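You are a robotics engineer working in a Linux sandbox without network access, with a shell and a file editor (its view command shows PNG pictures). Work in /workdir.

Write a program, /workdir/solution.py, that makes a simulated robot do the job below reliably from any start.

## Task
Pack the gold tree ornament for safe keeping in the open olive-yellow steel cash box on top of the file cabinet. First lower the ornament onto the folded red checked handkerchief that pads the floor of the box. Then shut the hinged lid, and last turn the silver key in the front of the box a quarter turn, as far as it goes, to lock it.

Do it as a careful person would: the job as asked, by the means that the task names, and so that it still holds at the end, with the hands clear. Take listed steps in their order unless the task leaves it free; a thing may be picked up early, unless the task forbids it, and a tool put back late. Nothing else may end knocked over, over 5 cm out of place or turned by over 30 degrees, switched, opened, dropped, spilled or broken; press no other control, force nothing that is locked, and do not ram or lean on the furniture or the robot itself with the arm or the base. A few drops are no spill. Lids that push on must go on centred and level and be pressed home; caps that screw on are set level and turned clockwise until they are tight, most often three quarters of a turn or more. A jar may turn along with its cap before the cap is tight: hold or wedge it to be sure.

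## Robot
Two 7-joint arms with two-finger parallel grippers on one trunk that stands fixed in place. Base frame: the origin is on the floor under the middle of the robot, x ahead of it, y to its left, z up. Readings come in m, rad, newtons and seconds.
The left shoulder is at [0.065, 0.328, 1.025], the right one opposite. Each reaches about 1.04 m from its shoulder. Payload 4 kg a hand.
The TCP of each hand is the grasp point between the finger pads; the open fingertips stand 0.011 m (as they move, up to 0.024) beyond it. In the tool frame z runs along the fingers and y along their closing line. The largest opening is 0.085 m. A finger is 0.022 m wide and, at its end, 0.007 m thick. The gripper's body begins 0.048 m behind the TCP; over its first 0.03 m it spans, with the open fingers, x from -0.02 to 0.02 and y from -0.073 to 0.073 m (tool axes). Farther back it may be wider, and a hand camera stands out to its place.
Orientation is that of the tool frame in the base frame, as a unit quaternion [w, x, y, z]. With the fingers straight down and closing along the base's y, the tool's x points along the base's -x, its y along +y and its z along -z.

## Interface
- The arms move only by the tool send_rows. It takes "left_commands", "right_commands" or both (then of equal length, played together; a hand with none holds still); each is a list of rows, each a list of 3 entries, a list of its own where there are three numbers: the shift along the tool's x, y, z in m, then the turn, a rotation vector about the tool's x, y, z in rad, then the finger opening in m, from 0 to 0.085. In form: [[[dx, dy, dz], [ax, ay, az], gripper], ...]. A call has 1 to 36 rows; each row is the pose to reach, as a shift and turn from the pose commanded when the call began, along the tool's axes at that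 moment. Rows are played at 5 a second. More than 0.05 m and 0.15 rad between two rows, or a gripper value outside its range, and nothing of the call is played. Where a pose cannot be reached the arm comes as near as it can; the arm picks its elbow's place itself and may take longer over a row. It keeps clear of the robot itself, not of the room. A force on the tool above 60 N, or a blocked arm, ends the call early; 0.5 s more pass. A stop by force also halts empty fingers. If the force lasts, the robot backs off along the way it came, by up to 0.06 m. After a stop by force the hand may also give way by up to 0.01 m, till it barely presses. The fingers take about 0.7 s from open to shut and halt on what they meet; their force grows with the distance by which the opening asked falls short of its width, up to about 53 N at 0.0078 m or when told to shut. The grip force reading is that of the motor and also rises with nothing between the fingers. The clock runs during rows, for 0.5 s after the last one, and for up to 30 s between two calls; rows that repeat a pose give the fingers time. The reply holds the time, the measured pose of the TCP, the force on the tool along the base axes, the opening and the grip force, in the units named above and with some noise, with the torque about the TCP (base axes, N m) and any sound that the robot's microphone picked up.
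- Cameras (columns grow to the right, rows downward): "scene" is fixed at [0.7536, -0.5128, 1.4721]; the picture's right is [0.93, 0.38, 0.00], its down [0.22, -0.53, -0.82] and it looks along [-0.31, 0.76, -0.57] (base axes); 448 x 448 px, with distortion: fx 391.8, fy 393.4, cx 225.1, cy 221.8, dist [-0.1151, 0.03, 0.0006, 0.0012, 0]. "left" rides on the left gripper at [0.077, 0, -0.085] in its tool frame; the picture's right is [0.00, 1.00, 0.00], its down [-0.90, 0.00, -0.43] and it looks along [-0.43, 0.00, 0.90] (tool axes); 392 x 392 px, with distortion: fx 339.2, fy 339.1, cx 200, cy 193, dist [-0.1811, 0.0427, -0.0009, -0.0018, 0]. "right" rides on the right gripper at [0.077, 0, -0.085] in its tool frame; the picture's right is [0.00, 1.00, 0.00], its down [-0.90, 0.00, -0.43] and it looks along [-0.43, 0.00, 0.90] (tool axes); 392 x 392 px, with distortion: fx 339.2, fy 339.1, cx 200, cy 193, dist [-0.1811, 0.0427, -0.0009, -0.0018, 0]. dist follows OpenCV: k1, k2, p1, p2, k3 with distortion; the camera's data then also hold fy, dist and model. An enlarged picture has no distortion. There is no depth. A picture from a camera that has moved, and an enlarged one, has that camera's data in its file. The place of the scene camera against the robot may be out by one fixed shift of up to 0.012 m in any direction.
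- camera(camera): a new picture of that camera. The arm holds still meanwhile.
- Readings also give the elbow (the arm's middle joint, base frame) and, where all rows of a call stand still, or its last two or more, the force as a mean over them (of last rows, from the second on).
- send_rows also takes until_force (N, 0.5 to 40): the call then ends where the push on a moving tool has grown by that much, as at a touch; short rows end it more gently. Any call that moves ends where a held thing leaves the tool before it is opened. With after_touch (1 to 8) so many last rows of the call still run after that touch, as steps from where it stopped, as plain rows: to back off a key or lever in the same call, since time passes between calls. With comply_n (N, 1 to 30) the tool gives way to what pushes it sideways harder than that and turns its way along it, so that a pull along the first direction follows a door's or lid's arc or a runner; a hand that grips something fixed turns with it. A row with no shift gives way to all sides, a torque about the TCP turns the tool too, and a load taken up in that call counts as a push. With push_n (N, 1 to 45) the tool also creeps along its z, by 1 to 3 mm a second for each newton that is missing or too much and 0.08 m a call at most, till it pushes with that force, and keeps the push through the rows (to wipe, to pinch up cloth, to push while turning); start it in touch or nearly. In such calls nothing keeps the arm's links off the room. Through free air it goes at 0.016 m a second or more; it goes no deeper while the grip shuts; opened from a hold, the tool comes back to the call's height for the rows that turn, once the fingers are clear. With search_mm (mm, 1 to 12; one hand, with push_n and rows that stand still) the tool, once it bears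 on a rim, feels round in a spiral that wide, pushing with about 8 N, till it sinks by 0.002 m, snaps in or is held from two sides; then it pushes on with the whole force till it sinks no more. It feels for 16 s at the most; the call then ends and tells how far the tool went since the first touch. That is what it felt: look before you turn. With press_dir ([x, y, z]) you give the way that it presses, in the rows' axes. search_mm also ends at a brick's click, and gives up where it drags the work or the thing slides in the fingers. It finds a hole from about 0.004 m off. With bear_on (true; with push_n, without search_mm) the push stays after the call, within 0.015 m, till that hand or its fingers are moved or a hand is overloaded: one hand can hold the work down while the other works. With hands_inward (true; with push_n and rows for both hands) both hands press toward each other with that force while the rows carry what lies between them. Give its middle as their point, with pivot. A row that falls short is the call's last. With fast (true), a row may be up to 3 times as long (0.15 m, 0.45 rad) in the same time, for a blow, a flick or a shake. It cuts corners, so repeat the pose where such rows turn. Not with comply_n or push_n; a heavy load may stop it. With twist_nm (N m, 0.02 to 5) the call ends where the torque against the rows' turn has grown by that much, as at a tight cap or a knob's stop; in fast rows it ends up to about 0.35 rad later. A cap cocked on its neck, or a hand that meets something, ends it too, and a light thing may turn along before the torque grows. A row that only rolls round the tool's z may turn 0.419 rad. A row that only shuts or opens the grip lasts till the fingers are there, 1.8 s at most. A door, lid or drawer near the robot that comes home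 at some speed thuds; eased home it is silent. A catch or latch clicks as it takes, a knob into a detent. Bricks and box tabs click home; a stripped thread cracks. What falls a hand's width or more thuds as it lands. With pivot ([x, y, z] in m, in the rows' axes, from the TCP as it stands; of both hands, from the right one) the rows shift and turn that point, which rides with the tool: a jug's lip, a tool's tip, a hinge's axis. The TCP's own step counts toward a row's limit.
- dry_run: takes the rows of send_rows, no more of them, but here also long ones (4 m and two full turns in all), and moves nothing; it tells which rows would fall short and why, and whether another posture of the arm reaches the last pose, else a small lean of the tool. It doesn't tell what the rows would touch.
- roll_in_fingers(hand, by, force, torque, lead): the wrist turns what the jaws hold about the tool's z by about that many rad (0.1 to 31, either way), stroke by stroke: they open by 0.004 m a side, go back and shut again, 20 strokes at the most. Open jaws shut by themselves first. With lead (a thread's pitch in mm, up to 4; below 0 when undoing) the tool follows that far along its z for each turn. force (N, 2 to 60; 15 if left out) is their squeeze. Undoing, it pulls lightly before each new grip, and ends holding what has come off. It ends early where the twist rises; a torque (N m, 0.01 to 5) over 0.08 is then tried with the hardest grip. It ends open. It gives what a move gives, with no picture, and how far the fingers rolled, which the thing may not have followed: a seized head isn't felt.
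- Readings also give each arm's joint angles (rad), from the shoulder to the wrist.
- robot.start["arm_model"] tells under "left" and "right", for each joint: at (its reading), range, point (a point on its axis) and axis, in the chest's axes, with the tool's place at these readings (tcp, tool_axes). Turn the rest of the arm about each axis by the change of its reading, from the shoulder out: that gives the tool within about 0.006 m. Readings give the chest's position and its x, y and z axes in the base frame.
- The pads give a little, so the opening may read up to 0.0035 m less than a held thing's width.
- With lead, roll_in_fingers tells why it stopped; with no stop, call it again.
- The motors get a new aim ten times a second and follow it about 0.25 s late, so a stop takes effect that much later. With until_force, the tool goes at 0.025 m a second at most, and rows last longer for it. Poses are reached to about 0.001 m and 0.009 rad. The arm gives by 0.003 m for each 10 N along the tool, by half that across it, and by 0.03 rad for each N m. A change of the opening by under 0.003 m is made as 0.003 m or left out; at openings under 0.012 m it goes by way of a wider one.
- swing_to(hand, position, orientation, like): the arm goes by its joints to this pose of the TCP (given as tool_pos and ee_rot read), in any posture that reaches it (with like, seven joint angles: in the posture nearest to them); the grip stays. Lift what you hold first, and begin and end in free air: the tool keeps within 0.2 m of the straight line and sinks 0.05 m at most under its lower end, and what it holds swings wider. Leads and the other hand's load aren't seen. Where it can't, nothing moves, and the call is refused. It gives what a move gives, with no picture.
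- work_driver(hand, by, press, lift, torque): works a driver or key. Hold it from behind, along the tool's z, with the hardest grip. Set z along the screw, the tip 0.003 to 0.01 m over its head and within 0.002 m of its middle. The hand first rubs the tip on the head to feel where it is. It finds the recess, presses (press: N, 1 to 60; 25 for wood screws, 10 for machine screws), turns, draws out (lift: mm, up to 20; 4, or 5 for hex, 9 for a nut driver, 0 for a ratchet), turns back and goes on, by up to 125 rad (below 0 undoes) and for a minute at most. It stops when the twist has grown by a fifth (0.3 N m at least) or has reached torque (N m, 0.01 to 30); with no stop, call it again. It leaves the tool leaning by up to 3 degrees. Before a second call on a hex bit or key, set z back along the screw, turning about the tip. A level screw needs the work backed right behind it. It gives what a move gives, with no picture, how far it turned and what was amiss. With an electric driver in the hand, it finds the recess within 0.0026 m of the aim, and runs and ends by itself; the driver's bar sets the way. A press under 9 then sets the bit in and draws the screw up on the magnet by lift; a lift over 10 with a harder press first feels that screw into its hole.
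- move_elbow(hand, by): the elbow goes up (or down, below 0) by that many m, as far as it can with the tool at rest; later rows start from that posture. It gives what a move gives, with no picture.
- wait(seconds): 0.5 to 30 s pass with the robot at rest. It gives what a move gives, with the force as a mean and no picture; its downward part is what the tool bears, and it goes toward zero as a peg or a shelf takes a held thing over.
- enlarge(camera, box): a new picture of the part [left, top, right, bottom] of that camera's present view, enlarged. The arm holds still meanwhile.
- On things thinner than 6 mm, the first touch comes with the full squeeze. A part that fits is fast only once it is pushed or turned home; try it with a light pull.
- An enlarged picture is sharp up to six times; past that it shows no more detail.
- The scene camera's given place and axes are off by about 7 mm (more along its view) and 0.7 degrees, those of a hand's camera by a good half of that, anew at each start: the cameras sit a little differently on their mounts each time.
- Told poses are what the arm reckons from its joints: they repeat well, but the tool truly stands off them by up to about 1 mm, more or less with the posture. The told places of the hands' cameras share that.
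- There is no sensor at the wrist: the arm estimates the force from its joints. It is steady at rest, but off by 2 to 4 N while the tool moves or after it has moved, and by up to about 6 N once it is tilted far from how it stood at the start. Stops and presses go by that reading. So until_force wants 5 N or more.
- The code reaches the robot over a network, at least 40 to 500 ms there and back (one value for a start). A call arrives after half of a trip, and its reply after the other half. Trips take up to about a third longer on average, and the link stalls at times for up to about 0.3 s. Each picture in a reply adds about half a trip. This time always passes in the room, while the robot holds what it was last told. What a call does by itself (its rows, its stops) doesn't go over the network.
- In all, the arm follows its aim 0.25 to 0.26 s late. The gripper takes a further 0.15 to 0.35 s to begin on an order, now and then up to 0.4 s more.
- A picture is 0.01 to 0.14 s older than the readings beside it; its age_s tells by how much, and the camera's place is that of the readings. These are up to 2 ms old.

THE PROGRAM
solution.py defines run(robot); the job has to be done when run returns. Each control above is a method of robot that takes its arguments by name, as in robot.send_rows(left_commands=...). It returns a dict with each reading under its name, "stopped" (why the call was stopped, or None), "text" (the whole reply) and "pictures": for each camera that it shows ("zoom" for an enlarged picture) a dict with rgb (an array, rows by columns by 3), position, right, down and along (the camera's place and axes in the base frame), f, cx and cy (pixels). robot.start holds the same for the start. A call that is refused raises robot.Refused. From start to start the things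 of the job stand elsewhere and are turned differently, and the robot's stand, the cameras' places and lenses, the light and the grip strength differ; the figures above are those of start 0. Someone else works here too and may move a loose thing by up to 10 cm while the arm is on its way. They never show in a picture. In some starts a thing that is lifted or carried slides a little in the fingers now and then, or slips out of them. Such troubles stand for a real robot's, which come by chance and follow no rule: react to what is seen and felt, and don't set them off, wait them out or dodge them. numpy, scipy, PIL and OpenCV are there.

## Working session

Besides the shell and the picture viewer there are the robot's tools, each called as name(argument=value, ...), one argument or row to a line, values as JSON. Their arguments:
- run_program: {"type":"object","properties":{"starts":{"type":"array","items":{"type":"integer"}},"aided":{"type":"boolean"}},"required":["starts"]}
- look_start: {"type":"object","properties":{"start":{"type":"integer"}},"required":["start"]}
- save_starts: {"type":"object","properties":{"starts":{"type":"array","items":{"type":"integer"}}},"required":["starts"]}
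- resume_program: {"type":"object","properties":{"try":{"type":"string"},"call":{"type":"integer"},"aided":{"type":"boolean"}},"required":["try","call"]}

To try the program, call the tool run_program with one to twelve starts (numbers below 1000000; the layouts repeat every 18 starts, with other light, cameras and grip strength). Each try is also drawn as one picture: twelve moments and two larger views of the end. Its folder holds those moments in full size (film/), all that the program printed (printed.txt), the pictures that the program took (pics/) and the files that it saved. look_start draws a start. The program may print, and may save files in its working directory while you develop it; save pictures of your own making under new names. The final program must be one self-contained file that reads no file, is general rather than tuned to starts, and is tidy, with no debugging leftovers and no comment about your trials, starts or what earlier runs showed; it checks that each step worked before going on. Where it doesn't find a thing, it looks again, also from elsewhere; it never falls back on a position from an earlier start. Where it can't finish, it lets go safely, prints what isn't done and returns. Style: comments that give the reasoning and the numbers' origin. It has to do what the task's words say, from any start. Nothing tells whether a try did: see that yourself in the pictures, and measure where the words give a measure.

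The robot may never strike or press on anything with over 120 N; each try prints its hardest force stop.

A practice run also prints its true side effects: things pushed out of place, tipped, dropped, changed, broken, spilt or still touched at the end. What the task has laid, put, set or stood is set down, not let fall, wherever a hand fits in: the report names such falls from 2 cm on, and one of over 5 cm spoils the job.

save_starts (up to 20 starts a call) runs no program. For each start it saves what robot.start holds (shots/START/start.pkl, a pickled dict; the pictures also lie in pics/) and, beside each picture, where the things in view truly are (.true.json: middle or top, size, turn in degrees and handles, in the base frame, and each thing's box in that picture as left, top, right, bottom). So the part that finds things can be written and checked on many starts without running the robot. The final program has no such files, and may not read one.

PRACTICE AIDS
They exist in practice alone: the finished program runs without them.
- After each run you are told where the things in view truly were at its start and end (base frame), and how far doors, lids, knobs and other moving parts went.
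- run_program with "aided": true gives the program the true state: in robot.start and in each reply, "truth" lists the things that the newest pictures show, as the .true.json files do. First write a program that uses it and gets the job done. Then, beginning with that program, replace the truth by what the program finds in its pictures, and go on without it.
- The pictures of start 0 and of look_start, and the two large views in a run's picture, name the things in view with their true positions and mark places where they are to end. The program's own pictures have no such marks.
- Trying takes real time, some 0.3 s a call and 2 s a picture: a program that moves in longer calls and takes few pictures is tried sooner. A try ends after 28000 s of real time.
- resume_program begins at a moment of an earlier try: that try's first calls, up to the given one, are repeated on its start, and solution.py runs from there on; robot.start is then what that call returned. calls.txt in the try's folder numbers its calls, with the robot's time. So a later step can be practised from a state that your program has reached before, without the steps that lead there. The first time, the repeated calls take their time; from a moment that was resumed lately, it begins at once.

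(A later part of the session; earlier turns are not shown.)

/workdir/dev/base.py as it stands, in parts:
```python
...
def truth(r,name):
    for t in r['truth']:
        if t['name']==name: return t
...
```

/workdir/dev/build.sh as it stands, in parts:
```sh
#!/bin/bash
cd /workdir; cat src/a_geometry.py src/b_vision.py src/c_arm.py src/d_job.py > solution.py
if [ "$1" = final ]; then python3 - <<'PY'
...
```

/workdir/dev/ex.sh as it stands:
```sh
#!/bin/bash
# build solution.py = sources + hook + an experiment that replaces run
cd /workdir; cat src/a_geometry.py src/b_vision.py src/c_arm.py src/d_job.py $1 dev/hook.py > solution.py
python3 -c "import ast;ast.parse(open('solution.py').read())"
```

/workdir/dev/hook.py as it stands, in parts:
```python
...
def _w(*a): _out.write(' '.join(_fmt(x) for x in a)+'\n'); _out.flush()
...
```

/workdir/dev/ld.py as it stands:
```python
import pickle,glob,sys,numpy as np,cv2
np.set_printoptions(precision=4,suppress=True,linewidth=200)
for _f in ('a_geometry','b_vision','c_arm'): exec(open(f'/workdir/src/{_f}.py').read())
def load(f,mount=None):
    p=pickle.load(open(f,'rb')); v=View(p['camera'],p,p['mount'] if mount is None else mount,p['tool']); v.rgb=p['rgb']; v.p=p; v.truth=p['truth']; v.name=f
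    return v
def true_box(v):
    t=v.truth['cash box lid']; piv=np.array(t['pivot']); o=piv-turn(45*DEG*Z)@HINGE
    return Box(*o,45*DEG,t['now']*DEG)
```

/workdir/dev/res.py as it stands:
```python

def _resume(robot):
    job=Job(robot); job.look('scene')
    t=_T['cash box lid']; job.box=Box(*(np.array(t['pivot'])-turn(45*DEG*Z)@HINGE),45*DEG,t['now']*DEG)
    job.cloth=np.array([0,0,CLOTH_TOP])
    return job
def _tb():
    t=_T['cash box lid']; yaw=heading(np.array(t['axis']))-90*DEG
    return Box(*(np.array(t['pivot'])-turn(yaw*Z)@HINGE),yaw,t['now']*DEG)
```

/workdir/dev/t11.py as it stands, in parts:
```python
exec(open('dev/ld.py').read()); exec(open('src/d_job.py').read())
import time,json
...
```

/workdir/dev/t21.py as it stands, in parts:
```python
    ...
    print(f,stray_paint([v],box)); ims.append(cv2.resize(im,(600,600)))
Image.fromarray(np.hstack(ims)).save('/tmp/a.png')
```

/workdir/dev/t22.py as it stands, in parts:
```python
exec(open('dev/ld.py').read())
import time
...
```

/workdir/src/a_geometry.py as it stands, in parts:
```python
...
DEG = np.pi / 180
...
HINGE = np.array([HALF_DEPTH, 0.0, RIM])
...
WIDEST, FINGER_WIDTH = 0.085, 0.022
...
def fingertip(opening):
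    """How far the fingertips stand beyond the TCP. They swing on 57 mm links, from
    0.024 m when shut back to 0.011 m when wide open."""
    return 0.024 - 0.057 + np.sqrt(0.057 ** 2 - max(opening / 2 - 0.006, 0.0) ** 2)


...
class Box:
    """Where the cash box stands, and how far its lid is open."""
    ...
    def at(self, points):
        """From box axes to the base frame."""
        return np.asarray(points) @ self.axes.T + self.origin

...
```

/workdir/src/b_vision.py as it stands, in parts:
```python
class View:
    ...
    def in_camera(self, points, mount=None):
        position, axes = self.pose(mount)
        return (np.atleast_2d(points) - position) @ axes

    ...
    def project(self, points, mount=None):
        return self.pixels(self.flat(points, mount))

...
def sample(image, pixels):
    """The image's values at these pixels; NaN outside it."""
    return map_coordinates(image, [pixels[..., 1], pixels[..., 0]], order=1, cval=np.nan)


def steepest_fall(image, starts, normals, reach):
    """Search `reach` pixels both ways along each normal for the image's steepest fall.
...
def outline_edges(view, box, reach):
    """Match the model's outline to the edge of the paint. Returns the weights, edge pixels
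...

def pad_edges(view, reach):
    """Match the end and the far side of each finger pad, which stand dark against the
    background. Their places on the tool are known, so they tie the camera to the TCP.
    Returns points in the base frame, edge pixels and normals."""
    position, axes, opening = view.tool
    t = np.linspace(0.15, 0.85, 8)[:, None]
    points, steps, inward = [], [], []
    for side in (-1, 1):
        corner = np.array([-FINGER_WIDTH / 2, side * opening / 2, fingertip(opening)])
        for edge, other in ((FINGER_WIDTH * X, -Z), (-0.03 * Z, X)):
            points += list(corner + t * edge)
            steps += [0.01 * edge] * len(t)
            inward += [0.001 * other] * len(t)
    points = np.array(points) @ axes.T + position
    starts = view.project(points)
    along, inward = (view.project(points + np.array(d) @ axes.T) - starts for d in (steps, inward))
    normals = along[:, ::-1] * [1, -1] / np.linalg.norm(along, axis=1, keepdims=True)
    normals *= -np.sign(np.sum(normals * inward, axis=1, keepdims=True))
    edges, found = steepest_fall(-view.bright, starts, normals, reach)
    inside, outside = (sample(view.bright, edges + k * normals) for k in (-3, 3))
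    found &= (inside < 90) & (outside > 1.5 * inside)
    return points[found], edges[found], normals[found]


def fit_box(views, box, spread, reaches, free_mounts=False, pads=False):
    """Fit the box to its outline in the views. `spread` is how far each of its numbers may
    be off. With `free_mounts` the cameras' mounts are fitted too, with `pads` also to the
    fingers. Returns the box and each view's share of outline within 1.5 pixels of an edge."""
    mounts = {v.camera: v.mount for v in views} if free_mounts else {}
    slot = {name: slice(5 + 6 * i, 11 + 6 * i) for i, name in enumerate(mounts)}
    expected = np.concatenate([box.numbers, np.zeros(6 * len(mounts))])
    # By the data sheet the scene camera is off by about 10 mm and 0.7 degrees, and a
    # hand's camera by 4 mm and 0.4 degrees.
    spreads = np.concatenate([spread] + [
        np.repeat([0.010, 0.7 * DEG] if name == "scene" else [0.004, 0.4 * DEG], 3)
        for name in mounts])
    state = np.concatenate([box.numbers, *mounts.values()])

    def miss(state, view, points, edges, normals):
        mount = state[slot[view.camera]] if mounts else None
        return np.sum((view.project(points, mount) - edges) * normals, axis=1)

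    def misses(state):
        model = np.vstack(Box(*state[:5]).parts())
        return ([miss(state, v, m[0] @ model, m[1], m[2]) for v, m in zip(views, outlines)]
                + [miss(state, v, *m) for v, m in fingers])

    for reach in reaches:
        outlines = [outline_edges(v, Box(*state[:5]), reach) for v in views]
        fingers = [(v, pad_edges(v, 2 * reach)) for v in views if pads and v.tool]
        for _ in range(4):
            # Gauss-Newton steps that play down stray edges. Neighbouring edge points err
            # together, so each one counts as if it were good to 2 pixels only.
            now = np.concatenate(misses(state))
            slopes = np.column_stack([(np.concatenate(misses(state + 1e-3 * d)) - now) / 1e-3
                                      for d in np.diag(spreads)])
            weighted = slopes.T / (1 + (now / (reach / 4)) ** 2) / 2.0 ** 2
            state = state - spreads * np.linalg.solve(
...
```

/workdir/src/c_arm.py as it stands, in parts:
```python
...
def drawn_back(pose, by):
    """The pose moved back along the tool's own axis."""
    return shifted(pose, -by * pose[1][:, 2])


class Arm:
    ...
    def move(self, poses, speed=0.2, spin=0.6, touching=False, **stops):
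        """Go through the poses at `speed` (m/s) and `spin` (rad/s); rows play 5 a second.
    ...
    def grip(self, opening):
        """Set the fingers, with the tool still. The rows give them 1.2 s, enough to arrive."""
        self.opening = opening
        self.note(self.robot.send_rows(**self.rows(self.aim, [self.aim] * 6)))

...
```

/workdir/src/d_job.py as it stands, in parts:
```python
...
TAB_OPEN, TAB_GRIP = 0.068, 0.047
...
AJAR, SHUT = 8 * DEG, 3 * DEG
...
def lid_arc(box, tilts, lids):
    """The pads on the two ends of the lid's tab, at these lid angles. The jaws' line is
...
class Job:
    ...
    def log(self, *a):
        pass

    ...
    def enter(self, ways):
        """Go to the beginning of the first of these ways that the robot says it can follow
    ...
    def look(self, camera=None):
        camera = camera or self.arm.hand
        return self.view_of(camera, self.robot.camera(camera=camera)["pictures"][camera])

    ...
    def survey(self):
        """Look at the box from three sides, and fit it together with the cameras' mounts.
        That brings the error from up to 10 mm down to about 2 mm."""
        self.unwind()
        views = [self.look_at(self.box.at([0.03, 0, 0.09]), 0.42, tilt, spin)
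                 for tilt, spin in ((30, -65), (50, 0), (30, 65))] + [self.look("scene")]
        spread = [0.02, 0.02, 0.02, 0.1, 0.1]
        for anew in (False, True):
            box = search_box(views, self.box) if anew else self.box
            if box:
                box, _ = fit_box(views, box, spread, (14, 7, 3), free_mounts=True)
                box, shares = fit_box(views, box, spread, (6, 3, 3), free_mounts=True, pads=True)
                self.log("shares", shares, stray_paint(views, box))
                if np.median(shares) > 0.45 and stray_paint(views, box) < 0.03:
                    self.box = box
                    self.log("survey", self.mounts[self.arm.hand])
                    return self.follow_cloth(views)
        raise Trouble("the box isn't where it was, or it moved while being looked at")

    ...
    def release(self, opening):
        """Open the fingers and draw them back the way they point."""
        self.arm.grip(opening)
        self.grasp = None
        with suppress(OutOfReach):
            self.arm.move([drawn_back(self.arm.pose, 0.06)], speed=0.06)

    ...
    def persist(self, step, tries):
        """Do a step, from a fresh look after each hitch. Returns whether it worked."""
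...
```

```bash
cd /workdir && grep -n "ERR hinge\|shares" runs/017_start15/log.txt | cut -c1-200; echo; grep -v "pic \|shares" runs/016_start10/log.txt | cut -c1-200 | sed -n 18,62p
```

```text
4:start (0.717 0.828 0.915) 0.000 ERR hinge [2.3, -4.0, -0.2] yaw -0.29 lid 0.31
18:shares (0.757 0.802 0.727 0.667) 0.000
19:survey [0.0020 0.0000 -0.0022 -0.0024 0.0086 -0.0066] ERR hinge [-0.1, 0.8, 1.2] yaw -0.12 lid -0.23
27:shares (0.680 0.571 0.640) 0.000
28:refit ERR hinge [-0.0, 1.8, 1.0] yaw -0.40 lid 0.67
48:shares (0.200 0.491) 0.002
49:refit ERR hinge [-0.7, 1.5, 1.0] yaw -0.18 lid -0.00
54:shares (0.717 0.661) 0.000
55:refit ERR hinge [0.2, 1.2, 1.0] yaw -0.18 lid -0.09
69:shares (0.852 0.693) 0.000
70:refit ERR hinge [0.0, 0.2, 0.8] yaw -0.17 lid 0.02
75:shares (0.892 0.669) 0.000
76:refit ERR hinge [-0.1, 0.6, 0.8] yaw -0.09 lid -0.11
93:shares (0.912 0.761) 0.000
94:refit ERR hinge [-0.9, -0.1, 1.1] yaw -0.13 lid 1.09
106:shares (0.853 0.878 0.723 0.754) 0.000
107:survey [-0.0014 0.0041 0.0013 0.0071 0.0063 0.0020] ERR hinge [-2.9, -2.5, 9.9] yaw -0.04 lid 0.04
111:shares (0.859 0.725) 0.000
112:refit ERR hinge [-1.9, -1.6, 10.1] yaw -0.03 lid 0.83
133:shares (0.864 0.707) 0.000
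134:refit ERR hinge [-1.9, -2.1, 10.2] yaw 0.10 lid 0.82
148:shares (0.864 0.773) 0.000
149:refit ERR hinge [-2.1, -2.0, 10.3] yaw 0.17 lid 0.76

plans 5 (1.000 (30 45 0 12 5 -24)) (1.000 (40 30 0 12 25 -34))
   send_ l t44 F [2.0, -1.1, -1.8] T [0.15, 0.07, 0.1] w 0.0724 0 q [0.4,1.0,0.1,0.8,0.2,0.8,0.2] ez 1.23
ball [0.8911 0.1137 0.7759] ERR [-1.9, -1.3, 5.9]
   send_ l t46 F [2.9, -2.4, -2.5] T [0.3, 0.25, 0.18] w 0.0724 0 q [0.4,1.2,0.1,0.7,0.2,0.8,0.2] ez 1.19
ball [0.8917 0.1131 0.7756] ERR [-1.3, -1.9, 5.6]
   send_ l t49 F [2.9, -3.4, 0.8] T [0.34, 0.43, 0.33] w 0.0724 0 q [0.3,1.3,0.1,0.5,0.2,0.8,0.3] ez 1.13
ball [0.8927 0.1129 0.7753] ERR [-0.3, -2.1, 5.3]
ball [0.8922 0.1143 0.7729] ERR [-0.8, -0.7, 2.9]
   send_ l t52 F [3.0, -3.5, 1.3] T [0.35, 0.42, 0.32] w 0.0592 16 q [0.3,1.3,0.1,0.5,0.2,0.8,0.3] ez 1.13
   send_ l t54 F [1.6, -2.3, -0.9] T [0.34, 0.28, 0.04] w 0.0592 16 q [0.3,1.2,0.1,0.4,0.2,1.0,0.3] ez 1.16
      TRUE ball [0.893,0.115,0.844] tilt 0 hinge [0.73,0.25,0.803] [-0.71,0.71] lid 105.0 key 90.0
refit ERR hinge [0.5, 1.1, -0.4] yaw 0.18 lid -0.03
   send_ l t59 F [2.7, -3.2, -0.2] T [0.32, 0.27, 0.19] w 0.0585 16 q [-0.0,0.7,-0.3,1.7,0.3,0.2,0.8] ez 1.35
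      TRUE ball [0.675,0.183,0.834] tilt 4 hinge [0.73,0.25,0.803] [-0.71,0.71] lid 105.0 key 90.0
refit ERR hinge [-0.7, 0.1, -0.9] yaw 0.06 lid 0.84
   send_ l t60 F [3.8, -3.1, -0.7] T [0.28, 0.39, 0.08] w 0.0585 17 q [-0.0,0.7,-0.3,1.7,0.3,0.2,0.8] ez 1.35
      TRUE ball [0.674,0.185,0.834] tilt 4 hinge [0.73,0.25,0.803] [-0.71,0.71] lid 105.0 key 90.0
   send_ l t63 F [2.1, -3.2, 4.3] T [0.39, 0.39, 0.32] w 0.0585 16 q [0.0,0.8,-0.2,1.8,0.3,0.1,0.8] ez 1.32
      TRUE ball [0.673,0.185,0.774] tilt 4 hinge [0.73,0.25,0.803] [-0.71,0.71] lid 105.0 key 90.0
   send_ l t65 F [2.0, -1.4, 2.0] T [0.21, 0.31, 0.07] w 0.0585 17 q [0.0,0.8,-0.2,1.8,0.3,0.1,0.8] ez 1.32 stopped in row 4 (left hand): the force on the tool changed by as much as was asked; the com
      TRUE ball [0.673,0.185,0.774] tilt 2 hinge [0.73,0.25,0.803] [-0.71,0.71] lid 105.0 key 90.0
lowered [-0.0001 0.0002 0.0116]
   send_ l t67 F [3.0, -1.9, -0.7] T [0.14, 0.35, 0.12] w 0.0728 0 q [0.0,0.8,-0.2,1.8,0.3,0.1,0.8] ez 1.32
      TRUE ball [0.674,0.186,0.775] tilt 0 hinge [0.73,0.25,0.803] [-0.71,0.71] lid 105.0 key 90.0
   send_ l t69 F [3.8, -2.5, -2.7] T [0.26, 0.26, -0.1] w 0.0728 0 q [-0.1,0.7,-0.3,1.8,0.3,0.2,0.8] ez 1.36
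   send_ l t71 F [1.2, -2.0, 0.1] T [0.35, 0.22, 0.04] w 0.0852 0 q [0.2,0.4,-0.0,1.4,0.0,0.9,-0.0] ez 1.42
refit ERR hinge [0.4, 0.7, -0.7] yaw 0.23 lid 0.19
ball [0.6731 0.1857 0.7684] ERR [-0.9, -0.3, -6.6]
   send_ l t73 F [3.3, -1.4, 0.7] T [0.19, 0.42, -0.05] w 0.0852 0 q [0.2,0.4,-0.0,1.3,0.0,1.0,0.0] ez 1.42
refit ERR hinge [0.7, 0.7, -0.4] yaw 0.30 lid 0.13
ball [0.6729 0.1857 0.7665] ERR [-1.1, -0.3, -8.5]
lid plans [-2.857 -2.857 -2.857 1 1 1 1 1 1]
   send_ l t76 F [-0.3, 0.0, -1.6] T [0.03, -0.2, -0.1] w 0.0683 0 q [0.3,0.9,0.3,0.5,0.0,1.5,-0.9] ez 1.28
   send_ l t79 F [0.3, -0.9, -1.0] T [0.18, -0.06, 0.12] w 0.0683 0 q [0.2,0.9,0.3,0.6,0.0,1.4,-0.9] ez 1.28
   send_ l t81 F [1.1, -1.1, 1.8] T [0.14, 0.27, 0.05] w 0.0500 17 q [0.2,0.9,0.3,0.6,0.0,1.4,-0.9] ez 1.27
   send_ l t87 F [4.3, -0.6, -1.2] T [0.0, 0.14, 0.38] w 0.0500 17 q [1.1,0.9,0.6,1.5,0.4,0.8,-1.8] ez 1.29
      TRUE ball [0.674,0.186,0.775] tilt 0 hinge [0.73,0.25,0.803] [-0.71,0.71] lid 7.1 key 90.0
   send_ l t90 F [1.8, 0.0, 10.4] T [0.37, 0.08, 0.58] w 0.0500 18 q [1.1,1.0,0.6,1.6,0.4,0.8,-1.9] ez 1.27 heard: click
      TRUE ball [0.674,0.186,0.775] tilt 0 hinge [0.73,0.25,0.803] [-0.71,0.71] lid -0.0 key 90.0
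home [-0.0003 0.0005 -0.0004]
   send_ l t92 F [2.3, -2.3, 0.2] T [0.19, 0.19, 0.5] w 0.0689 0 q [1.1,1.0,0.6,1.6,0.4,0.8,-1.9] ez 1.27
   send_ l t94 F [2.8, -2.4, -0.3] T [0.34, 0.29, 0.41] w 0.0689 0 q [1.2,0.9,0.6,1.5,0.4,0.9,-1.9] ez 1.29
   send_ l t97 F [2.7, -2.3, -0.3] T [0.29, 0.35, 0.0] w 0.0852 0 q [-0.1,0.4,-0.4,1.4,0.3,0.9,-0.2] ez 1.41
refit ERR hinge [-1.0, 0.6, -0.2] yaw 0.28 lid 1.05
   send_ l t98 F [4.2, -1.6, -0.1] T [0.2, 0.54, -0.1] w 0.0852 0 q [-0.0,0.4,-0.4,1.3,0.2,1.1,-0.2] ez 1.41
```

```bash
cd /workdir && grep -v "pic \|shares" runs/017_start1/log.txt | cut -c1-200 | sed -n 26,75p
```

```text
   send_ l t71 F [-1.0, -0.7, 3.5] T [0.17, -0.39, 0.0] w 0.0611 23 q [0.3,1.3,-0.1,0.4,0.1,1.4,-0.0] ez 1.14
      TRUE ball [0.732,0.096,0.77] tilt 0 hinge [0.57,0.231,0.803] [-0.71,0.71] lid 105.0 key 90.0
   send_ l t74 F [-2.3, -2.3, 0.4] T [0.56, -0.55, 0.01] w 0.0611 23 q [0.3,1.3,-0.1,0.3,0.1,1.6,-0.0] ez 1.15
      TRUE ball [0.733,0.096,0.845] tilt 0 hinge [0.57,0.231,0.803] [-0.71,0.71] lid 105.0 key 90.0
refit ERR hinge [1.6, -0.4, -0.8] yaw -0.38 lid -0.34
   send_ l t83 F [-1.8, -0.5, 1.1] T [0.15, -0.27, -0.06] w 0.0603 20 q [0.2,0.6,-0.2,1.7,0.1,0.8,-0.1] ez 1.36
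      TRUE ball [0.51,0.162,0.845] tilt 8 hinge [0.57,0.231,0.803] [-0.71,0.71] lid 105.0 key 90.0
refit ERR hinge [2.0, -0.1, -0.7] yaw -0.26 lid 0.02
   send_ l t86 F [-0.4, -1.8, 0.5] T [0.38, -0.14, 0.04] w 0.0603 20 q [0.2,0.6,-0.2,1.7,0.1,0.8,-0.1] ez 1.36
      TRUE ball [0.509,0.164,0.845] tilt 8 hinge [0.57,0.231,0.803] [-0.71,0.71] lid 105.0 key 90.0
   send_ l t90 F [-0.1, -2.0, 1.5] T [0.26, -0.26, -0.05] w 0.0603 20 q [0.3,0.7,-0.1,1.7,0.2,0.7,-0.1] ez 1.34
      TRUE ball [0.509,0.164,0.784] tilt 8 hinge [0.57,0.231,0.803] [-0.71,0.71] lid 105.0 key 90.0
   send_ l t92 F [1.2, -1.1, 4.3] T [0.28, -0.11, 0.03] w 0.0603 20 q [0.3,0.8,-0.1,1.7,0.2,0.7,-0.1] ez 1.33 stopped in row 5 (left hand): the force on the tool changed by as much as was asked; the c
      TRUE ball [0.509,0.164,0.776] tilt 7 hinge [0.57,0.231,0.803] [-0.71,0.71] lid 105.0 key 90.0
lowered [-0.0001 -0.0001 0.0022]
   send_ l t94 F [1.0, -1.3, 3.8] T [0.29, -0.1, 0.01] w 0.0722 0 q [0.3,0.8,-0.1,1.7,0.2,0.7,-0.1] ez 1.33
      TRUE ball [0.508,0.16,0.775] tilt 0 hinge [0.57,0.231,0.803] [-0.71,0.71] lid 105.0 key 90.0
   send_ l t97 F [-1.7, -1.7, -0.7] T [0.33, -0.4, -0.22] w 0.0722 0 q [0.2,0.6,-0.2,1.7,0.1,0.8,-0.1] ez 1.36
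   send_ l t100 F [-1.1, -0.6, -1.1] T [0.08, -0.22, -0.04] w 0.0851 0 q [0.2,0.4,-0.2,1.4,0.1,1.2,-0.1] ez 1.42
refit ERR hinge [2.0, 0.4, -0.8] yaw -0.09 lid -0.20
ball [0.5064 0.1606 0.7684] ERR [-1.6, 0.6, -6.6]
   send_ l t105 F [-1.4, -0.2, -1.3] T [-0.01, -0.45, -0.02] w 0.0851 0 q [0.2,0.4,-0.2,1.3,0.1,1.4,-0.1] ez 1.42
refit ERR hinge [1.9, 0.4, -0.7] yaw 0.08 lid -0.12
ball [0.5062 0.1604 0.7671] ERR [-1.8, 0.4, -7.9]
lid plans [0.9849 1 1 0.8133 1 1 0.5919 1 1]
   send_ l t111 F [-1.1, -1.2, 0.7] T [0.26, -0.32, 0.13] w 0.0681 0 q [0.2,0.5,0.1,1.2,0.1,1.3,-0.9] ez 1.39
   send_ l t114 F [-3.4, -2.1, 3.3] T [0.28, -0.5, -0.11] w 0.0681 0 q [0.2,0.6,0.1,1.3,0.1,1.2,-0.9] ez 1.38
   send_ l t117 F [-3.6, -1.2, 2.7] T [-0.02, -0.81, -0.17] w 0.0500 19 q [0.2,0.6,0.1,1.3,0.1,1.2,-0.9] ez 1.38
   send_ l t123 F [-0.4, -2.4, -0.4] T [0.35, -0.66, -0.22] w 0.0500 19 q [1.1,0.6,0.2,1.9,0.6,0.9,-2.1] ez 1.37
      TRUE ball [0.508,0.159,0.775] tilt 0 hinge [0.57,0.23,0.803] [-0.71,0.7] lid 7.1 key 90.0
   send_ l t126 F [-2.5, -2.5, 3.3] T [0.29, -0.35, -0.27] w 0.0500 19 q [1.1,0.7,0.2,1.9,0.6,0.8,-2.2] ez 1.35 heard: click stopped in row 10 (left hand): the force on the tool changed by as much as 
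      TRUE ball [0.508,0.159,0.775] tilt 0 hinge [0.57,0.23,0.803] [-0.71,0.7] lid 0.0 key 90.0
home [0.0007 0.0004 0.0037]
   send_ l t129 F [-1.8, -2.9, 3.6] T [0.51, -0.29, -0.07] w 0.0677 0 q [1.1,0.7,0.2,1.9,0.6,0.8,-2.2] ez 1.35
      TRUE ball [0.508,0.159,0.775] tilt 0 hinge [0.57,0.23,0.803] [-0.71,0.7] lid -0.0 key 90.0
   send_ l t132 F [-2.4, -3.0, 1.2] T [0.62, -0.32, -0.25] w 0.0677 0 q [1.2,0.6,0.2,1.8,0.6,1.0,-2.2] ez 1.37
   send_ l t136 F [-3.3, -2.4, 1.3] T [0.47, -0.64, -0.01] w 0.0851 0 q [0.0,0.4,-0.5,1.4,0.2,1.2,-0.2] ez 1.41
refit ERR hinge [0.6, -0.3, -0.4] yaw 0.18 lid 0.88
   send_ l t140 F [-2.8, -1.8, -0.5] T [0.23, -0.55, 0.05] w 0.0851 0 q [0.0,0.4,-0.5,1.2,0.2,1.4,-0.2] ez 1.42
   swing l t142 F [-1.4, -2.8, 1.9] T [0.59, -0.16, -0.1] w 0.0851 0 q [-0.4,-0.2,-0.0,1.6,-0.0,1.7,0.0] ez 1.44
   send_ r t144 F [0.0, 1.0, -1.1] T [-0.29, 0.04, -0.31] w 0.0851 0 q [-0.3,-0.2,0.0,1.6,0.0,1.7,0.0] ez 1.44
   swing r t148 F [1.4, -1.4, -0.5] T [0.39, 0.21, -0.05] w 0.0851 0 q [0.8,0.3,-0.0,1.4,0.0,0.9,0.0] ez 1.42
   send_ r t152 F [-0.5, 0.6, -1.7] T [-0.1, -0.01, -0.34] w 0.0851 0 q [0.9,0.3,-0.3,1.4,0.3,0.9,0.8] ez 1.42
   send_ r t157 F [0.1, 0.8, -1.5] T [0.01, 0.02, -0.2] w 0.0851 0 q [0.8,0.3,-0.1,1.4,0.0,0.8,0.0] ez 1.43
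   send_ r t162 F [-0.3, 2.4, -2.5] T [-0.21, -0.08, -0.32] w 0.0851 0 q [0.8,0.3,0.2,1.4,-0.2,0.9,-0.8] ez 1.42
survey [0.0027 0.0013 0.0015 -0.0013 -0.0030 -0.0003] ERR hinge [1.1, 1.6, 1.2] yaw 0.45 lid -0.11
   send_ r t168 F [1.3, 0.4, -1.3] T [-0.03, 0.08, 0.07] w 0.0851 0 q [0.8,0.3,-0.1,1.5,0.0,0.9,0.0] ez 1.42
refit ERR hinge [1.1, 1.3, 1.3] yaw 0.48 lid 0.34
key plans [0.8519 0.7010 0.6932 0.4913 0.5691 0.2730]
   send_ r t174 F [1.5, -0.2, -0.9] T [-0.03, 0.12, -0.04] w 0.0344 0 q [1.0,0.6,0.1,2.4,-0.0,-0.7,-0.1] ez 1.36
```

```bash
cd /workdir && sed -n 95,112p runs/017_start15/log.txt | cut -c1-150; cat > dev/t23.py <<'E'
exec(open('dev/ld.py').read())
from PIL import Image
fs=sys.argv[1:]
M={}
vs=[]
for f in fs:
    p=pickle.load(open(f,'rb')); M.setdefault(p['camera'],p['mount'].copy()); vs.append(load(f,M[p['camera']]))
box=Box(*vs[0].p['box']); t=vs[-1].truth['cash box lid']; piv=np.array(t['pivot'])
def rep(b,sh): print(np.round((b.at(HINGE)-piv)*1e3,1),round(b.lid/DEG,2),np.round(sh,2),{k:v.round(4).tolist() for k,v in M.items()})
rep(box,[0])
spread=[0.02, 0.02, 0.02, 0.1, 0.1]
b,sh=fit_box(vs,box,spread,(14,7,3),free_mounts=True); rep(b,sh)
b,sh=fit_box(vs,b,spread,(6,3,3),free_mounts=True,pads=True); rep(b,sh)
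ims=[]
for v in vs[:3]:
    im=cv2.resize(v.rgb,None,fx=1.5,fy=1.5).copy()
    w,e,n,_=outline_edges(v,b,3)
    for q in e: cv2.circle(im,tuple(np.int32(q*1.5)),1,(255,0,0),-1)
    pts,e,n=pad_edges(v,6); print(len(pts),np.round(np.sum((v.project(pts)-e)*n,1),1))
    for q in e: cv2.circle(im,tuple(np.int32(q*1.5)),1,(0,255,0),-1)
    ims.append(im)
Image.fromarray(np.hstack(ims)).save('/tmp/a.png')
E
python3 dev/t23.py runs/017_start15/2[4-7]_*.pkl
```

```text
   send_ l t108 F [-0.2, -0.1, -0.4] T [0.11, -0.17, -0.03] w 0.0853 0 q [0.2,0.4,-0.3,1.2,0.1,1.3,-0.1] ez 1.42
   swing l t111 F [-0.1, -2.1, 0.1] T [0.42, -0.1, 0.17] w 0.0853 0 q [-0.3,-0.2,0.0,1.6,0.0,1.7,0.0] ez 1.44
   send_ r t112 F [-0.8, 0.0, -2.4] T [-0.1, -0.25, 0.13] w 0.0853 0 q [-0.3,-0.2,0.0,1.6,0.0,1.7,0.0] ez 1.44
   swing r t115 F [0.1, -0.1, 0.6] T [-0.34, 0.01, 0.4] w 0.0853 0 q [0.7,0.4,-0.0,1.3,0.0,0.9,0.0] ez 1.42
   send_ r t118 F [-2.8, 1.5, -0.7] T [-0.21, -0.3, -0.09] w 0.0853 0 q [0.8,0.4,-0.3,1.4,0.3,0.9,0.8] ez 1.42
   pic 24_right
   send_ r t122 F [-1.3, 1.7, -1.6] T [-0.32, -0.35, 0.07] w 0.0853 0 q [0.7,0.3,-0.0,1.4,0.0,0.8,0.0] ez 1.42
   pic 25_right
   send_ r t125 F [-0.9, 1.9, -0.7] T [-0.35, -0.09, 0.15] w 0.0853 0 q [0.7,0.3,0.2,1.4,-0.2,0.9,-0.8] ez 1.42
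   pic 26_right
   pic 27_scene
shares (0.853 0.878 0.723 0.754) 0.000
survey [-0.0014 0.0041 0.0013 0.0071 0.0063 0.0020] ERR hinge [-2.9, -2.5, 9.9] yaw -0.04 lid 0.04
   send_ r t129 F [-0.7, 3.7, -1.0] T [-0.69, -0.19, 0.0] w 0.0853 0 q [0.7,0.3,-0.0,1.5,0.0,0.9,0.0] ez 1.42
   pic 28_right
   pic 29_scene
shares (0.859 0.725) 0.000
refit ERR hinge [-1.9, -1.6, 10.1] yaw -0.03 lid 0.83
[-0.9 -0.1  1.1] 1.09 [0] {'right': [-0.0006, -0.0013, 0.0036, 0.0031, -0.004, 0.0022], 'scene': [-0.001, -0.0035, -0.0051, 0.011, -0.0004, -0.0065]}
[-2.3 -1.8  8.4] 0.27 [0.87 0.89 0.72 0.78] {'right': [0.0004, 0.0021, 0.0021, 0.004, 0.0023, -0.0001], 'scene': [-0.0004, -0.0068, -0.0039, 0.0113, -0.0017, -0.0038]}
[-2.9 -2.5  9.9] 0.04 [0.85 0.88 0.72 0.75] {'right': [-0.0014, 0.0041, 0.0013, 0.0071, 0.0063, 0.002], 'scene': [-0.0009, -0.0071, -0.0029, 0.0118, -0.0024, -0.0035]}
13 [ 4.2  1.3 -0.1 -0.5 -0.7 -0.7 -0.9 -4.7 -1.8 -0.1  0.2 -0.9  2.5]
12 [ 5.8  2.7  1.1  0.8  0.3  5.4  2.1  0.4 -0.1 -0.2 -0.1 -0.1]
12 [ 3.8  0.9 -3.4 -0.8 -1.  -1.9  3.3  1.5  0.9  0.8  0.9 -0.7]
```

View /tmp/a.png

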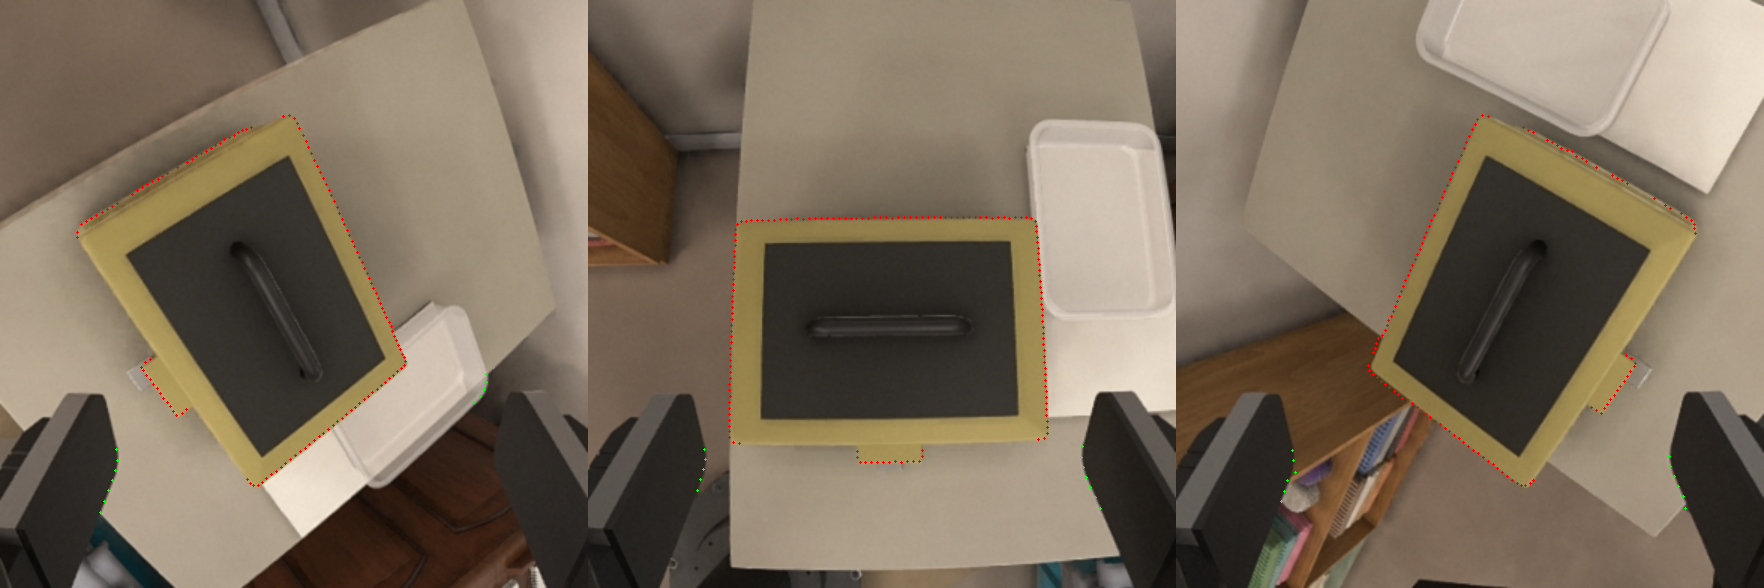

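```bash
cd /workdir && python3 - <<'PY'
s=open('src/b_vision.py').read()
a=s.index("def pad_edges("); b=s.index("def fit_box(")
s=s[:a]+'''def pad_outline(view):
    """Points along the end and the far side of each finger pad, in the base frame, with
    their pixels and outward normals. The pads stand dark against the background, and their
    places on the tool are known, so they tie the camera to the TCP."""
    position, axes, opening = view.tool
    t = np.linspace(0.15, 0.85, 8)[:, None]
    points, steps, inward = [], [], []
    for side in (-1, 1):
        corner = np.array([-FINGER_WIDTH / 2, side * opening / 2, fingertip(opening)])
        for edge, other in ((FINGER_WIDTH * X, -Z), (-0.03 * Z, X)):
            points += list(corner + t * edge)
            steps += [0.01 * edge] * len(t)
            inward += [0.001 * other] * len(t)
    points = np.array(points) @ axes.T + position
    pixels = view.project(points)
    along, inward = (view.project(points + np.array(d) @ axes.T) - pixels for d in (steps, inward))
    normals = along[:, ::-1] * [1, -1] / np.linalg.norm(along, axis=1, keepdims=True)
    return points, pixels, -np.sign(np.sum(normals * inward, axis=1, keepdims=True)) * normals


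def pad_edges(view, reach):
    """Match the pads' outline to edges. Returns points, edge pixels and normals."""
    points, starts, normals = pad_outline(view)
    edges, found = steepest_fall(-view.bright, starts, normals, reach)
    inside, outside = (sample(view.bright, edges + k * normals) for k in (-3, 3))
    found &= (inside < 90) & (outside > 1.5 * inside)
    return points[found], edges[found], normals[found]


def align_to_pads(views):
    """Shift a hand camera's mount to where the pads' outline has most contrast. So close by,
    a millimetre is three pixels, and edges alone would be searched for too near. The shifts
    span three times the camera's usual error."""
    view, lightest = views[0], np.log(np.max([v.bright for v in views], axis=0))
    points, _, normals = pad_outline(view)
    shifts = np.array(list(product(range(-12, 13), range(-12, 13), range(-18, 19, 2)))) / 1000
    p = view.in_camera(points) + view.mount[:3] - shifts[:, None]
    pixels = view.pixels(p[..., :2] / p[..., 2:])
    contrast = sample(lightest, pixels + 2.5 * normals) - sample(lightest, pixels - 2.5 * normals)
    view.mount[:3] = shifts[np.nan_to_num(contrast).clip(0, 1).sum(axis=1).argmax()]


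'''+s[b:]
open('src/b_vision.py','w').write(s)
PY
cat > dev/t24.py <<'E'
exec(open('dev/ld.py').read())
import re
from multiprocessing import Pool
def groups(d):
    L=open(d+'/log.txt').read().split('\n'); pics=[]; G=[]
    for l in L:
        if l.startswith('   pic'): pics.append(d+'/'+l.split()[1]+'.pkl')
        if l.startswith('survey'): G.append(pics[-4:])
    return G[:2]
def one(fs):
    out=[]
    for variant in (0,1):
        M={}; vs=[]
        for f in fs:
            p=pickle.load(open(f,'rb')); M.setdefault(p['camera'],p['mount'].copy()); vs.append(load(f,M[p['camera']]))
        box=Box(*vs[0].p['box']); t=vs[-1].truth['cash box lid']; piv=np.array(t['pivot']); h=vs[0].camera
        spread=[0.02, 0.02, 0.02, 0.1, 0.1]; al=None
        b,sh=fit_box(vs,box,spread,(14,7,3),free_mounts=True)
        if variant==0: b,sh=fit_box(vs,b,spread,(6,3,3),free_mounts=True,pads=True)
        else:
            align_to_pads(vs[:3]); al=M[h][:3].copy()
            b,sh=fit_box(vs,b,spread,(8,4,3),free_mounts=True,pads=True)
        n=sum(len(pad_edges(v,3)[0]) for v in vs[:3])
        out.append((np.round((b.at(HINGE)-piv)*1e3,1),n,np.round(M[h][:3]*1e3,1),al,np.median(sh)))
    print(fs[0][5:-4].ljust(24),*['%-18s n%2d'%(str(o[0]),o[1]) for o in out],out[1][2],out[1][3]*1e3,'%.2f'%out[1][4],flush=True); return [o[0] for o in out]
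if __name__=='__main__':
    G=[g for a in sys.argv[1:] for d in sorted(glob.glob('runs/'+a)) for g in groups(d)]
    with Pool(4) as P: R=np.array(P.map(one,G,1))
    print(R.mean(0),R.std(0),np.abs(R).max(0))
E
nproc; python3 dev/t24.py '016*' '017*'
```

```text
2
016_start0/36_right      [ 0.6  2.9 -1.5]   n82 [ 0.6  2.9 -1.4]   n82 [-0.6  0.8 -3.3] [-1.  1. -2.] 0.87
016_start10/24_right     [0.2 1.6 1.4]      n71 [0.3 1.6 1.2]      n71 [-0.8 -0.8 -3.8] [-1. -1. -4.] 0.84
016_start10/04_left      [ 0.8  0.9 -0.5]   n65 [ 0.8  0.9 -0.5]   n65 [ 0.8 -1.6 -1.6] [ 1. -1. -2.] 0.90
016_start0/04_left       [-0.3  2.   0.3]   n89 [-0.2  2.   0.3]   n89 [ 0.8 -4.3  0.6] [ 1. -4.  0.] 0.80
016_start11/37_right     [2.2 0.5 1.1]      n76 [2.2 0.5 1. ]      n76 [-0.5  0.5  0.2] [0. 0. 0.] 0.89
016_start11/04_left      [-0.2  0.6 -2.4]   n87 [-0.2  0.6 -2.4]   n86 [ 1.8 -1.1 -0. ] [ 2. -1.  0.] 0.86
016_start2/24_right      [-1.8  1.5  1.3]   n46 [-1.8  1.5  1.3]   n46 [-0.7 -2.3 -5. ] [-2. -2. -4.] 0.82
016_start2/04_left       [-0.1  1.5  1.5]   n77 [-0.1  1.4  1.5]   n77 [ 4.3 -1.1 11.1] [ 4. -1. 12.] 0.72
016_start5/04_left       [0.1 1.8 1.2]      n76 [0.1 1.8 1.2]      n76 [ 3.8 -2.8 -4.7] [ 4. -3. -4.] 0.70
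016_start5/24_right      [-0.3  0.8  1.4]   n62 [-0.4  0.7  1.5]   n62 [3.5 0.5 4.6] [3. 1. 6.] 0.73
016_start9/04_left       [-1.2  1.8  0.2]   n63 [-1.2  1.8  0.1]   n63 [ 0.4  0.7 -0.7] [0. 1. 0.] 0.74
016_start9/17_left       [-1.4  1.8  0.4]   n63 [-1.4  1.8  0.4]   n63 [ 0.5  0.6 -1. ] [1. 0. 0.] 0.75
017_start1/24_right      [1.1 1.6 1.2]      n71 [1.2 1.7 1.1]      n71 [2.7 1.3 1.5] [2. 2. 2.] 0.84
017_start1/04_left       [ 2.4  0.9 -0.6]   n79 [ 2.3  0.9 -0.7]   n79 [-0.7  4.1  3.6] [-1.  4.  4.] 0.76
017_start12/24_right     [ 1.6  1.9 -0.9]   n74 [ 1.6  1.9 -0.9]   n74 [-1.9 -1.4 -3.4] [-2. -1. -2.] 0.89
017_start12/04_left      [-0.   1.3  0.5]   n89 [-0.   1.3  0.5]   n89 [ 3.4 -1.5  0.4] [ 3. -2.  2.] 0.84
017_start14/24_right     [0.9 2.3 0.6]      n73 [1.  2.4 0.4]      n73 [  3.4   3.5 -10.1] [  3.   3. -10.] 0.86
017_start14/04_left      [-0.5  1.7  1. ]   n72 [-0.5  1.7  1. ]   n72 [ 1.1 -4.8  0.4] [ 1. -5.  0.] 0.76
017_start15/24_right     [-2.9 -2.5  9.9]   n31 [1.2 1.4 0.3]      n73 [-1.7 -0.6 10.7] [-1. -1. 12.] 0.83
017_start15/04_left      [-0.1  0.8  1.2]   n72 [-0.1  0.8  1.2]   n72 [ 2.   0.  -2.2] [ 3.  0. -2.] 0.74
017_start16/04_left      [1.6 0.8 0.9]      n61 [1.6 0.8 0.9]      n61 [ 3.  -2.1 -2.4] [ 3. -2. -2.] 0.76
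017_start16/24_right     [0.2 2.5 0.9]      n65 [0.2 2.5 0.8]      n65 [ 4.6  0.7 -6.6] [ 4.  0. -6.] 0.89
017_start17/29_right     [ 1.2 -0.2 -0.6]   n53 [ 1.2 -0.2 -0.6]   n53 [-0.9  0.8  2.8] [0. 1. 2.] 0.82
017_start17/04_left      [-0.9  0.6 -0. ]   n66 [-0.9  0.7 -0.1]   n66 [ 0.6  2.6 -8.4] [ 1.  2. -8.] 0.76
017_start20/29_right     [ 0.8  0.4 -0.3]   n58 [ 0.8  0.4 -0.3]   n58 [ 3.1  0.9 -5.1] [ 4.  1. -4.] 0.82
017_start20/04_left      [ 0.2 -0.4  0.9]   n77 [ 0.2 -0.4  0.9]   n77 [ 3.8 -6.2  7.2] [ 4. -6.  8.] 0.70
017_start4/04_left       [1.5 1.4 0.8]      n81 [1.5 1.4 0.8]      n81 [-2.7 -1.1  8.5] [-2. -1.  8.] 0.85
017_start4/30_right      [0.8 2.5 1.3]      n85 [0.9 2.5 1.2]      n85 [ 0.8 -0.4 -6.2] [ 1. -1. -6.] 0.87
017_start6/04_left       [-0.9  0.9  1.2]   n73 [-0.9  0.9  1.2]   n74 [ 0.2  0.7 -0.9] [0. 1. 0.] 0.75
017_start6/24_right      [0.5 0.2 0.6]      n55 [0.5 0.2 0.6]      n55 [-1.3 -2.2  1.2] [-1. -3.  2.] 0.85
017_start8/24_right      [ 0.5  1.3 -0. ]   n58 [ 0.7  1.3 -0.3]   n58 [ 0.3 -3.5  0.8] [ 0. -3.  2.] 0.85
017_start8/04_left       [1.  2.1 1. ]      n77 [1.  2.1 1. ]      n77 [ 3.3  1.9 -3.6] [ 3.  2. -2.] 0.81
017_start9/24_right      [0.5 0.2 0.8]      n37 [0.5 0.2 0.8]      n37 [-0.4 -0.1 -4.8] [ 0.  0. -4.] 0.78
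017_start9/04_left       [-1.2  1.8  0.2]   n62 [-1.2  1.8  0.1]   n62 [ 0.3  0.6 -0.6] [0. 1. 0.] 0.74
[[0.2029 1.1706 0.7353]
 [0.3382 1.2882 0.4147]] [[1.1218 1.0066 1.8234]
 [0.9965 0.7824 0.8785]] [[2.9 2.9 9.9]
 [2.3 2.9 2.4]]
```

```bash
cd /workdir && python3 - <<'PY'
s=open('src/b_vision.py').read()
s=s.replace("def pad_edges(view, reach):","def pad_edges(view):").replace("steepest_fall(-view.bright, starts, normals, reach)","steepest_fall(-view.bright, starts, normals, 6)").replace("pad_edges(v, 2 * reach)","pad_edges(v)")
s=s.replace("range(-18, 19, 2)","range(-22, 23, 2)").replace("span three times","span four times")
s=s.replace('''    # By the data sheet the scene camera is off by about 10 mm and 0.7 degrees, and a
    # hand's camera by 4 mm and 0.4 degrees.
    spreads = np.concatenate([spread] + [
        np.repeat([0.010, 0.7 * DEG] if name == "scene" else [0.004, 0.4 * DEG], 3)
        for name in mounts])
''','''    # By the data sheet the scene camera is off by about 10 mm (more along its view) and
    # 0.7 degrees, and a hand's camera by about half of that.
    usual = np.array([0.010, 0.010, 0.014, 0.7 * DEG, 0.7 * DEG, 0.7 * DEG])
    spreads = np.concatenate([spread] + [usual / (1 if name == "scene" else 2) for name in mounts])
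''')
open('src/b_vision.py','w').write(s)
s=open('dev/t24.py').read()
a=s.index("        b,sh=fit_box(vs,box,spread,(14,7,3)"); b=s.index("        out.append")
s=s[:a]+'''        align_to_pads(vs[:3]); al=M[h][:3].copy()
        b,sh=fit_box(vs,box,spread,(14,7,4,3) if variant else (14,7,3),free_mounts=True,pads=True)
        n=sum(len(pad_edges(v)[0]) for v in vs[:3])
'''+s[b:]
open('dev/t24.py','w').write(s)
s=open('src/d_job.py').read()
s=s.replace('''                 for tilt, spin in ((30, -65), (50, 0), (30, 65))] + [self.look("scene")]
        spread = [0.02, 0.02, 0.02, 0.1, 0.1]
''','''                 for tilt, spin in ((30, -65), (50, 0), (30, 65))]
        align_to_pads(views)
        views.append(self.look("scene"))
''')
s=s.replace('''                box, _ = fit_box(views, box, spread, (14, 7, 3), free_mounts=True)
                box, shares = fit_box(views, box, spread, (6, 3, 3), free_mounts=True, pads=True)
''','''                box, shares = fit_box(views, box, [0.02, 0.02, 0.02, 0.1, 0.1], (14, 7, 4, 3),
                                      free_mounts=True, pads=True)
''')
open('src/d_job.py','w').write(s)
PY
python3 dev/t24.py '016*' '017*'
```

```text
016_start0/04_left       [-0.2  2.   0.3]   n89 [-0.2  2.   0.3]   n89 [ 0.8 -4.4  0.7] [ 2. -4.  0.] 0.80
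016_start0/36_right      [ 0.6  2.8 -1.1]   n83 [ 0.6  2.9 -1.3]   n83 [-0.6  0.8 -3.3] [-1.  0. -2.] 0.88
016_start10/24_right     [0.5 1.6 1. ]      n72 [0.4 1.6 1.2]      n72 [-0.8 -0.8 -3.8] [-1. -1. -4.] 0.85
016_start10/04_left      [ 0.9  0.9 -0.4]   n73 [ 0.8  0.9 -0.5]   n73 [ 0.8 -1.6 -1.6] [ 1. -1.  0.] 0.90
016_start11/37_right     [2.1 0.5 0.9]      n77 [2.2 0.5 0.9]      n77 [-0.5  0.5  0.2] [0. 0. 0.] 0.89
016_start11/04_left      [-0.2  0.6 -2.4]   n88 [-0.2  0.6 -2.4]   n88 [ 1.8 -1.2 -0.1] [ 2. -1.  0.] 0.86
016_start2/04_left       [-0.1  1.4  1.4]   n78 [-0.1  1.5  1.4]   n78 [ 4.3 -1.1 11.2] [ 4. -1. 12.] 0.71
016_start2/24_right      [-1.8  1.4  1.5]   n50 [-1.8  1.4  1.4]   n50 [-0.7 -2.3 -5.1] [-1. -2. -4.] 0.82
016_start5/24_right      [-0.4  0.6  1.6]   n65 [-0.4  0.7  1.4]   n65 [3.5 0.5 4.6] [4. 1. 6.] 0.73
016_start5/04_left       [0.1 1.8 1.3]      n77 [0.1 1.8 1.2]      n77 [ 3.8 -2.8 -4.7] [ 4. -3. -4.] 0.70
016_start9/04_left       [-1.2  1.8  0.1]   n63 [-1.2  1.8  0.2]   n63 [ 0.4  0.7 -0.7] [1. 1. 0.] 0.74
016_start9/17_left       [-1.3  1.8  0.3]   n63 [-1.3  1.8  0.4]   n63 [ 0.6  0.6 -1. ] [1. 0. 0.] 0.75
017_start1/04_left       [ 2.3  1.  -0.7]   n81 [ 2.4  0.9 -0.7]   n81 [-0.6  4.1  3.7] [0. 4. 4.] 0.76
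017_start1/24_right      [1.3 1.8 0.8]      n72 [1.2 1.7 1. ]      n72 [2.7 1.3 1.5] [2. 2. 2.] 0.84
017_start12/24_right     [ 1.5  1.9 -0.9]   n75 [ 1.6  1.9 -0.8]   n75 [-1.9 -1.5 -3.5] [-1. -3. -2.] 0.88
017_start12/04_left      [0.1 1.3 0.4]      n86 [0.1 1.3 0.5]      n86 [ 3.5 -1.5  0.4] [ 4. -2.  0.] 0.84
017_start14/04_left      [-0.4  1.7  0.9]   n75 [-0.5  1.7  1. ]   n75 [ 1.2 -4.8  0.4] [ 2. -4.  0.] 0.76
017_start14/24_right     [1.  2.4 0.3]      n73 [0.9 2.3 0.5]      n73 [  3.4   3.5 -10.2] [  3.   3. -10.] 0.86
017_start15/24_right     [1.2 1.5 0.1]      n73 [1.2 1.5 0.2]      n73 [-1.7 -0.7 10.8] [ 0. -1. 12.] 0.83
017_start15/04_left      [-0.   0.8  1.2]   n72 [-0.   0.8  1.2]   n72 [ 2.1  0.  -2.2] [ 3.  1. -2.] 0.74
017_start16/24_right     [0.1 2.5 0.9]      n66 [0.1 2.5 0.9]      n66 [ 4.6  0.7 -6.6] [ 5.  0. -6.] 0.89
017_start16/04_left      [1.6 0.7 0.8]      n61 [1.6 0.7 0.8]      n61 [ 3.  -2.1 -2.4] [ 4. -1. -2.] 0.76
017_start17/04_left      [-0.9  0.6 -0.1]   n66 [-0.9  0.7 -0. ]   n66 [ 0.6  2.6 -8.5] [ 1.  2. -8.] 0.76
017_start17/29_right     [ 1.2 -0.2 -0.6]   n57 [ 1.2 -0.2 -0.7]   n57 [-0.9  0.8  2.8] [0. 1. 2.] 0.82
017_start20/29_right     [ 0.8  0.4 -0.2]   n61 [ 0.8  0.4 -0.2]   n61 [ 3.2  0.9 -5.2] [ 4.  0. -4.] 0.82
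017_start20/04_left      [ 0.3 -0.4  0.8]   n78 [ 0.3 -0.4  0.9]   n78 [ 3.8 -6.2  7.3] [ 4. -5.  8.] 0.70
017_start4/30_right      [0.9 2.6 1. ]      n86 [0.9 2.5 1.1]      n86 [ 0.8 -0.4 -6.3] [ 1. -1. -6.] 0.86
017_start4/04_left       [1.5 1.5 0.8]      n80 [1.5 1.4 0.8]      n80 [-2.7 -1.2  8.5] [-2. -1.  8.] 0.85
017_start6/04_left       [-0.9  0.8  1.1]   n73 [-0.9  0.8  1.2]   n73 [ 0.2  0.7 -0.9] [1. 1. 0.] 0.75
017_start6/24_right      [0.4 0.2 0.6]      n56 [0.4 0.2 0.6]      n56 [-1.3 -2.2  1.3] [-1. -3.  2.] 0.85
017_start8/04_left       [1.  2.1 1. ]      n81 [1.  2.1 1. ]      n81 [ 3.4  2.  -3.6] [ 4.  3. -4.] 0.81
017_start8/24_right      [ 0.7  1.3 -0.3]   n59 [ 0.6  1.3 -0.1]   n59 [ 0.3 -3.6  0.8] [ 1. -4.  2.] 0.86
017_start9/24_right      [0.5 0.1 0.9]      n40 [0.5 0.2 0.8]      n40 [-0.3 -0.1 -4.8] [ 0.  0. -4.] 0.77
017_start9/04_left       [-1.2  1.8  0.1]   n62 [-1.2  1.8  0.1]   n63 [ 0.3  0.7 -0.6] [1. 1. 0.] 0.74
[[0.3529 1.2824 0.3941]
 [0.3441 1.2824 0.4206]] [[0.9826 0.795  0.8468]
 [0.9927 0.7827 0.8533]] [[2.3 2.8 2.4]
 [2.4 2.9 2.4]]
```

```bash
cd /workdir && (cat dev/res.py; cat <<'E'
def run(robot):
    job=_resume(robot); arm=job.arm=job.arms['left']; box=job.box; tilts=np.array([20,45])*DEG
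    arm.opening=TAB_OPEN
    arc=lid_arc(box,tilts,np.linspace(box.lid,4*DEG,25))
    job.enter([[drawn_back(arc[0],0.05),*arc[::4]]]); arm.move(arc[:1],speed=0.04); arm.grip(TAB_GRIP)
    arm.move(arc,speed=0.08,touching=True); job.look('scene')
    job.box=replace(box,lid=0.0); job.release(TAB_OPEN); job.look('scene'); _w('NOW SHUT')
    print(job.persist(job.shut,4))
E
) > dev/e4.py; dev/ex.sh dev/e4.py
```

```text
(no output)
```

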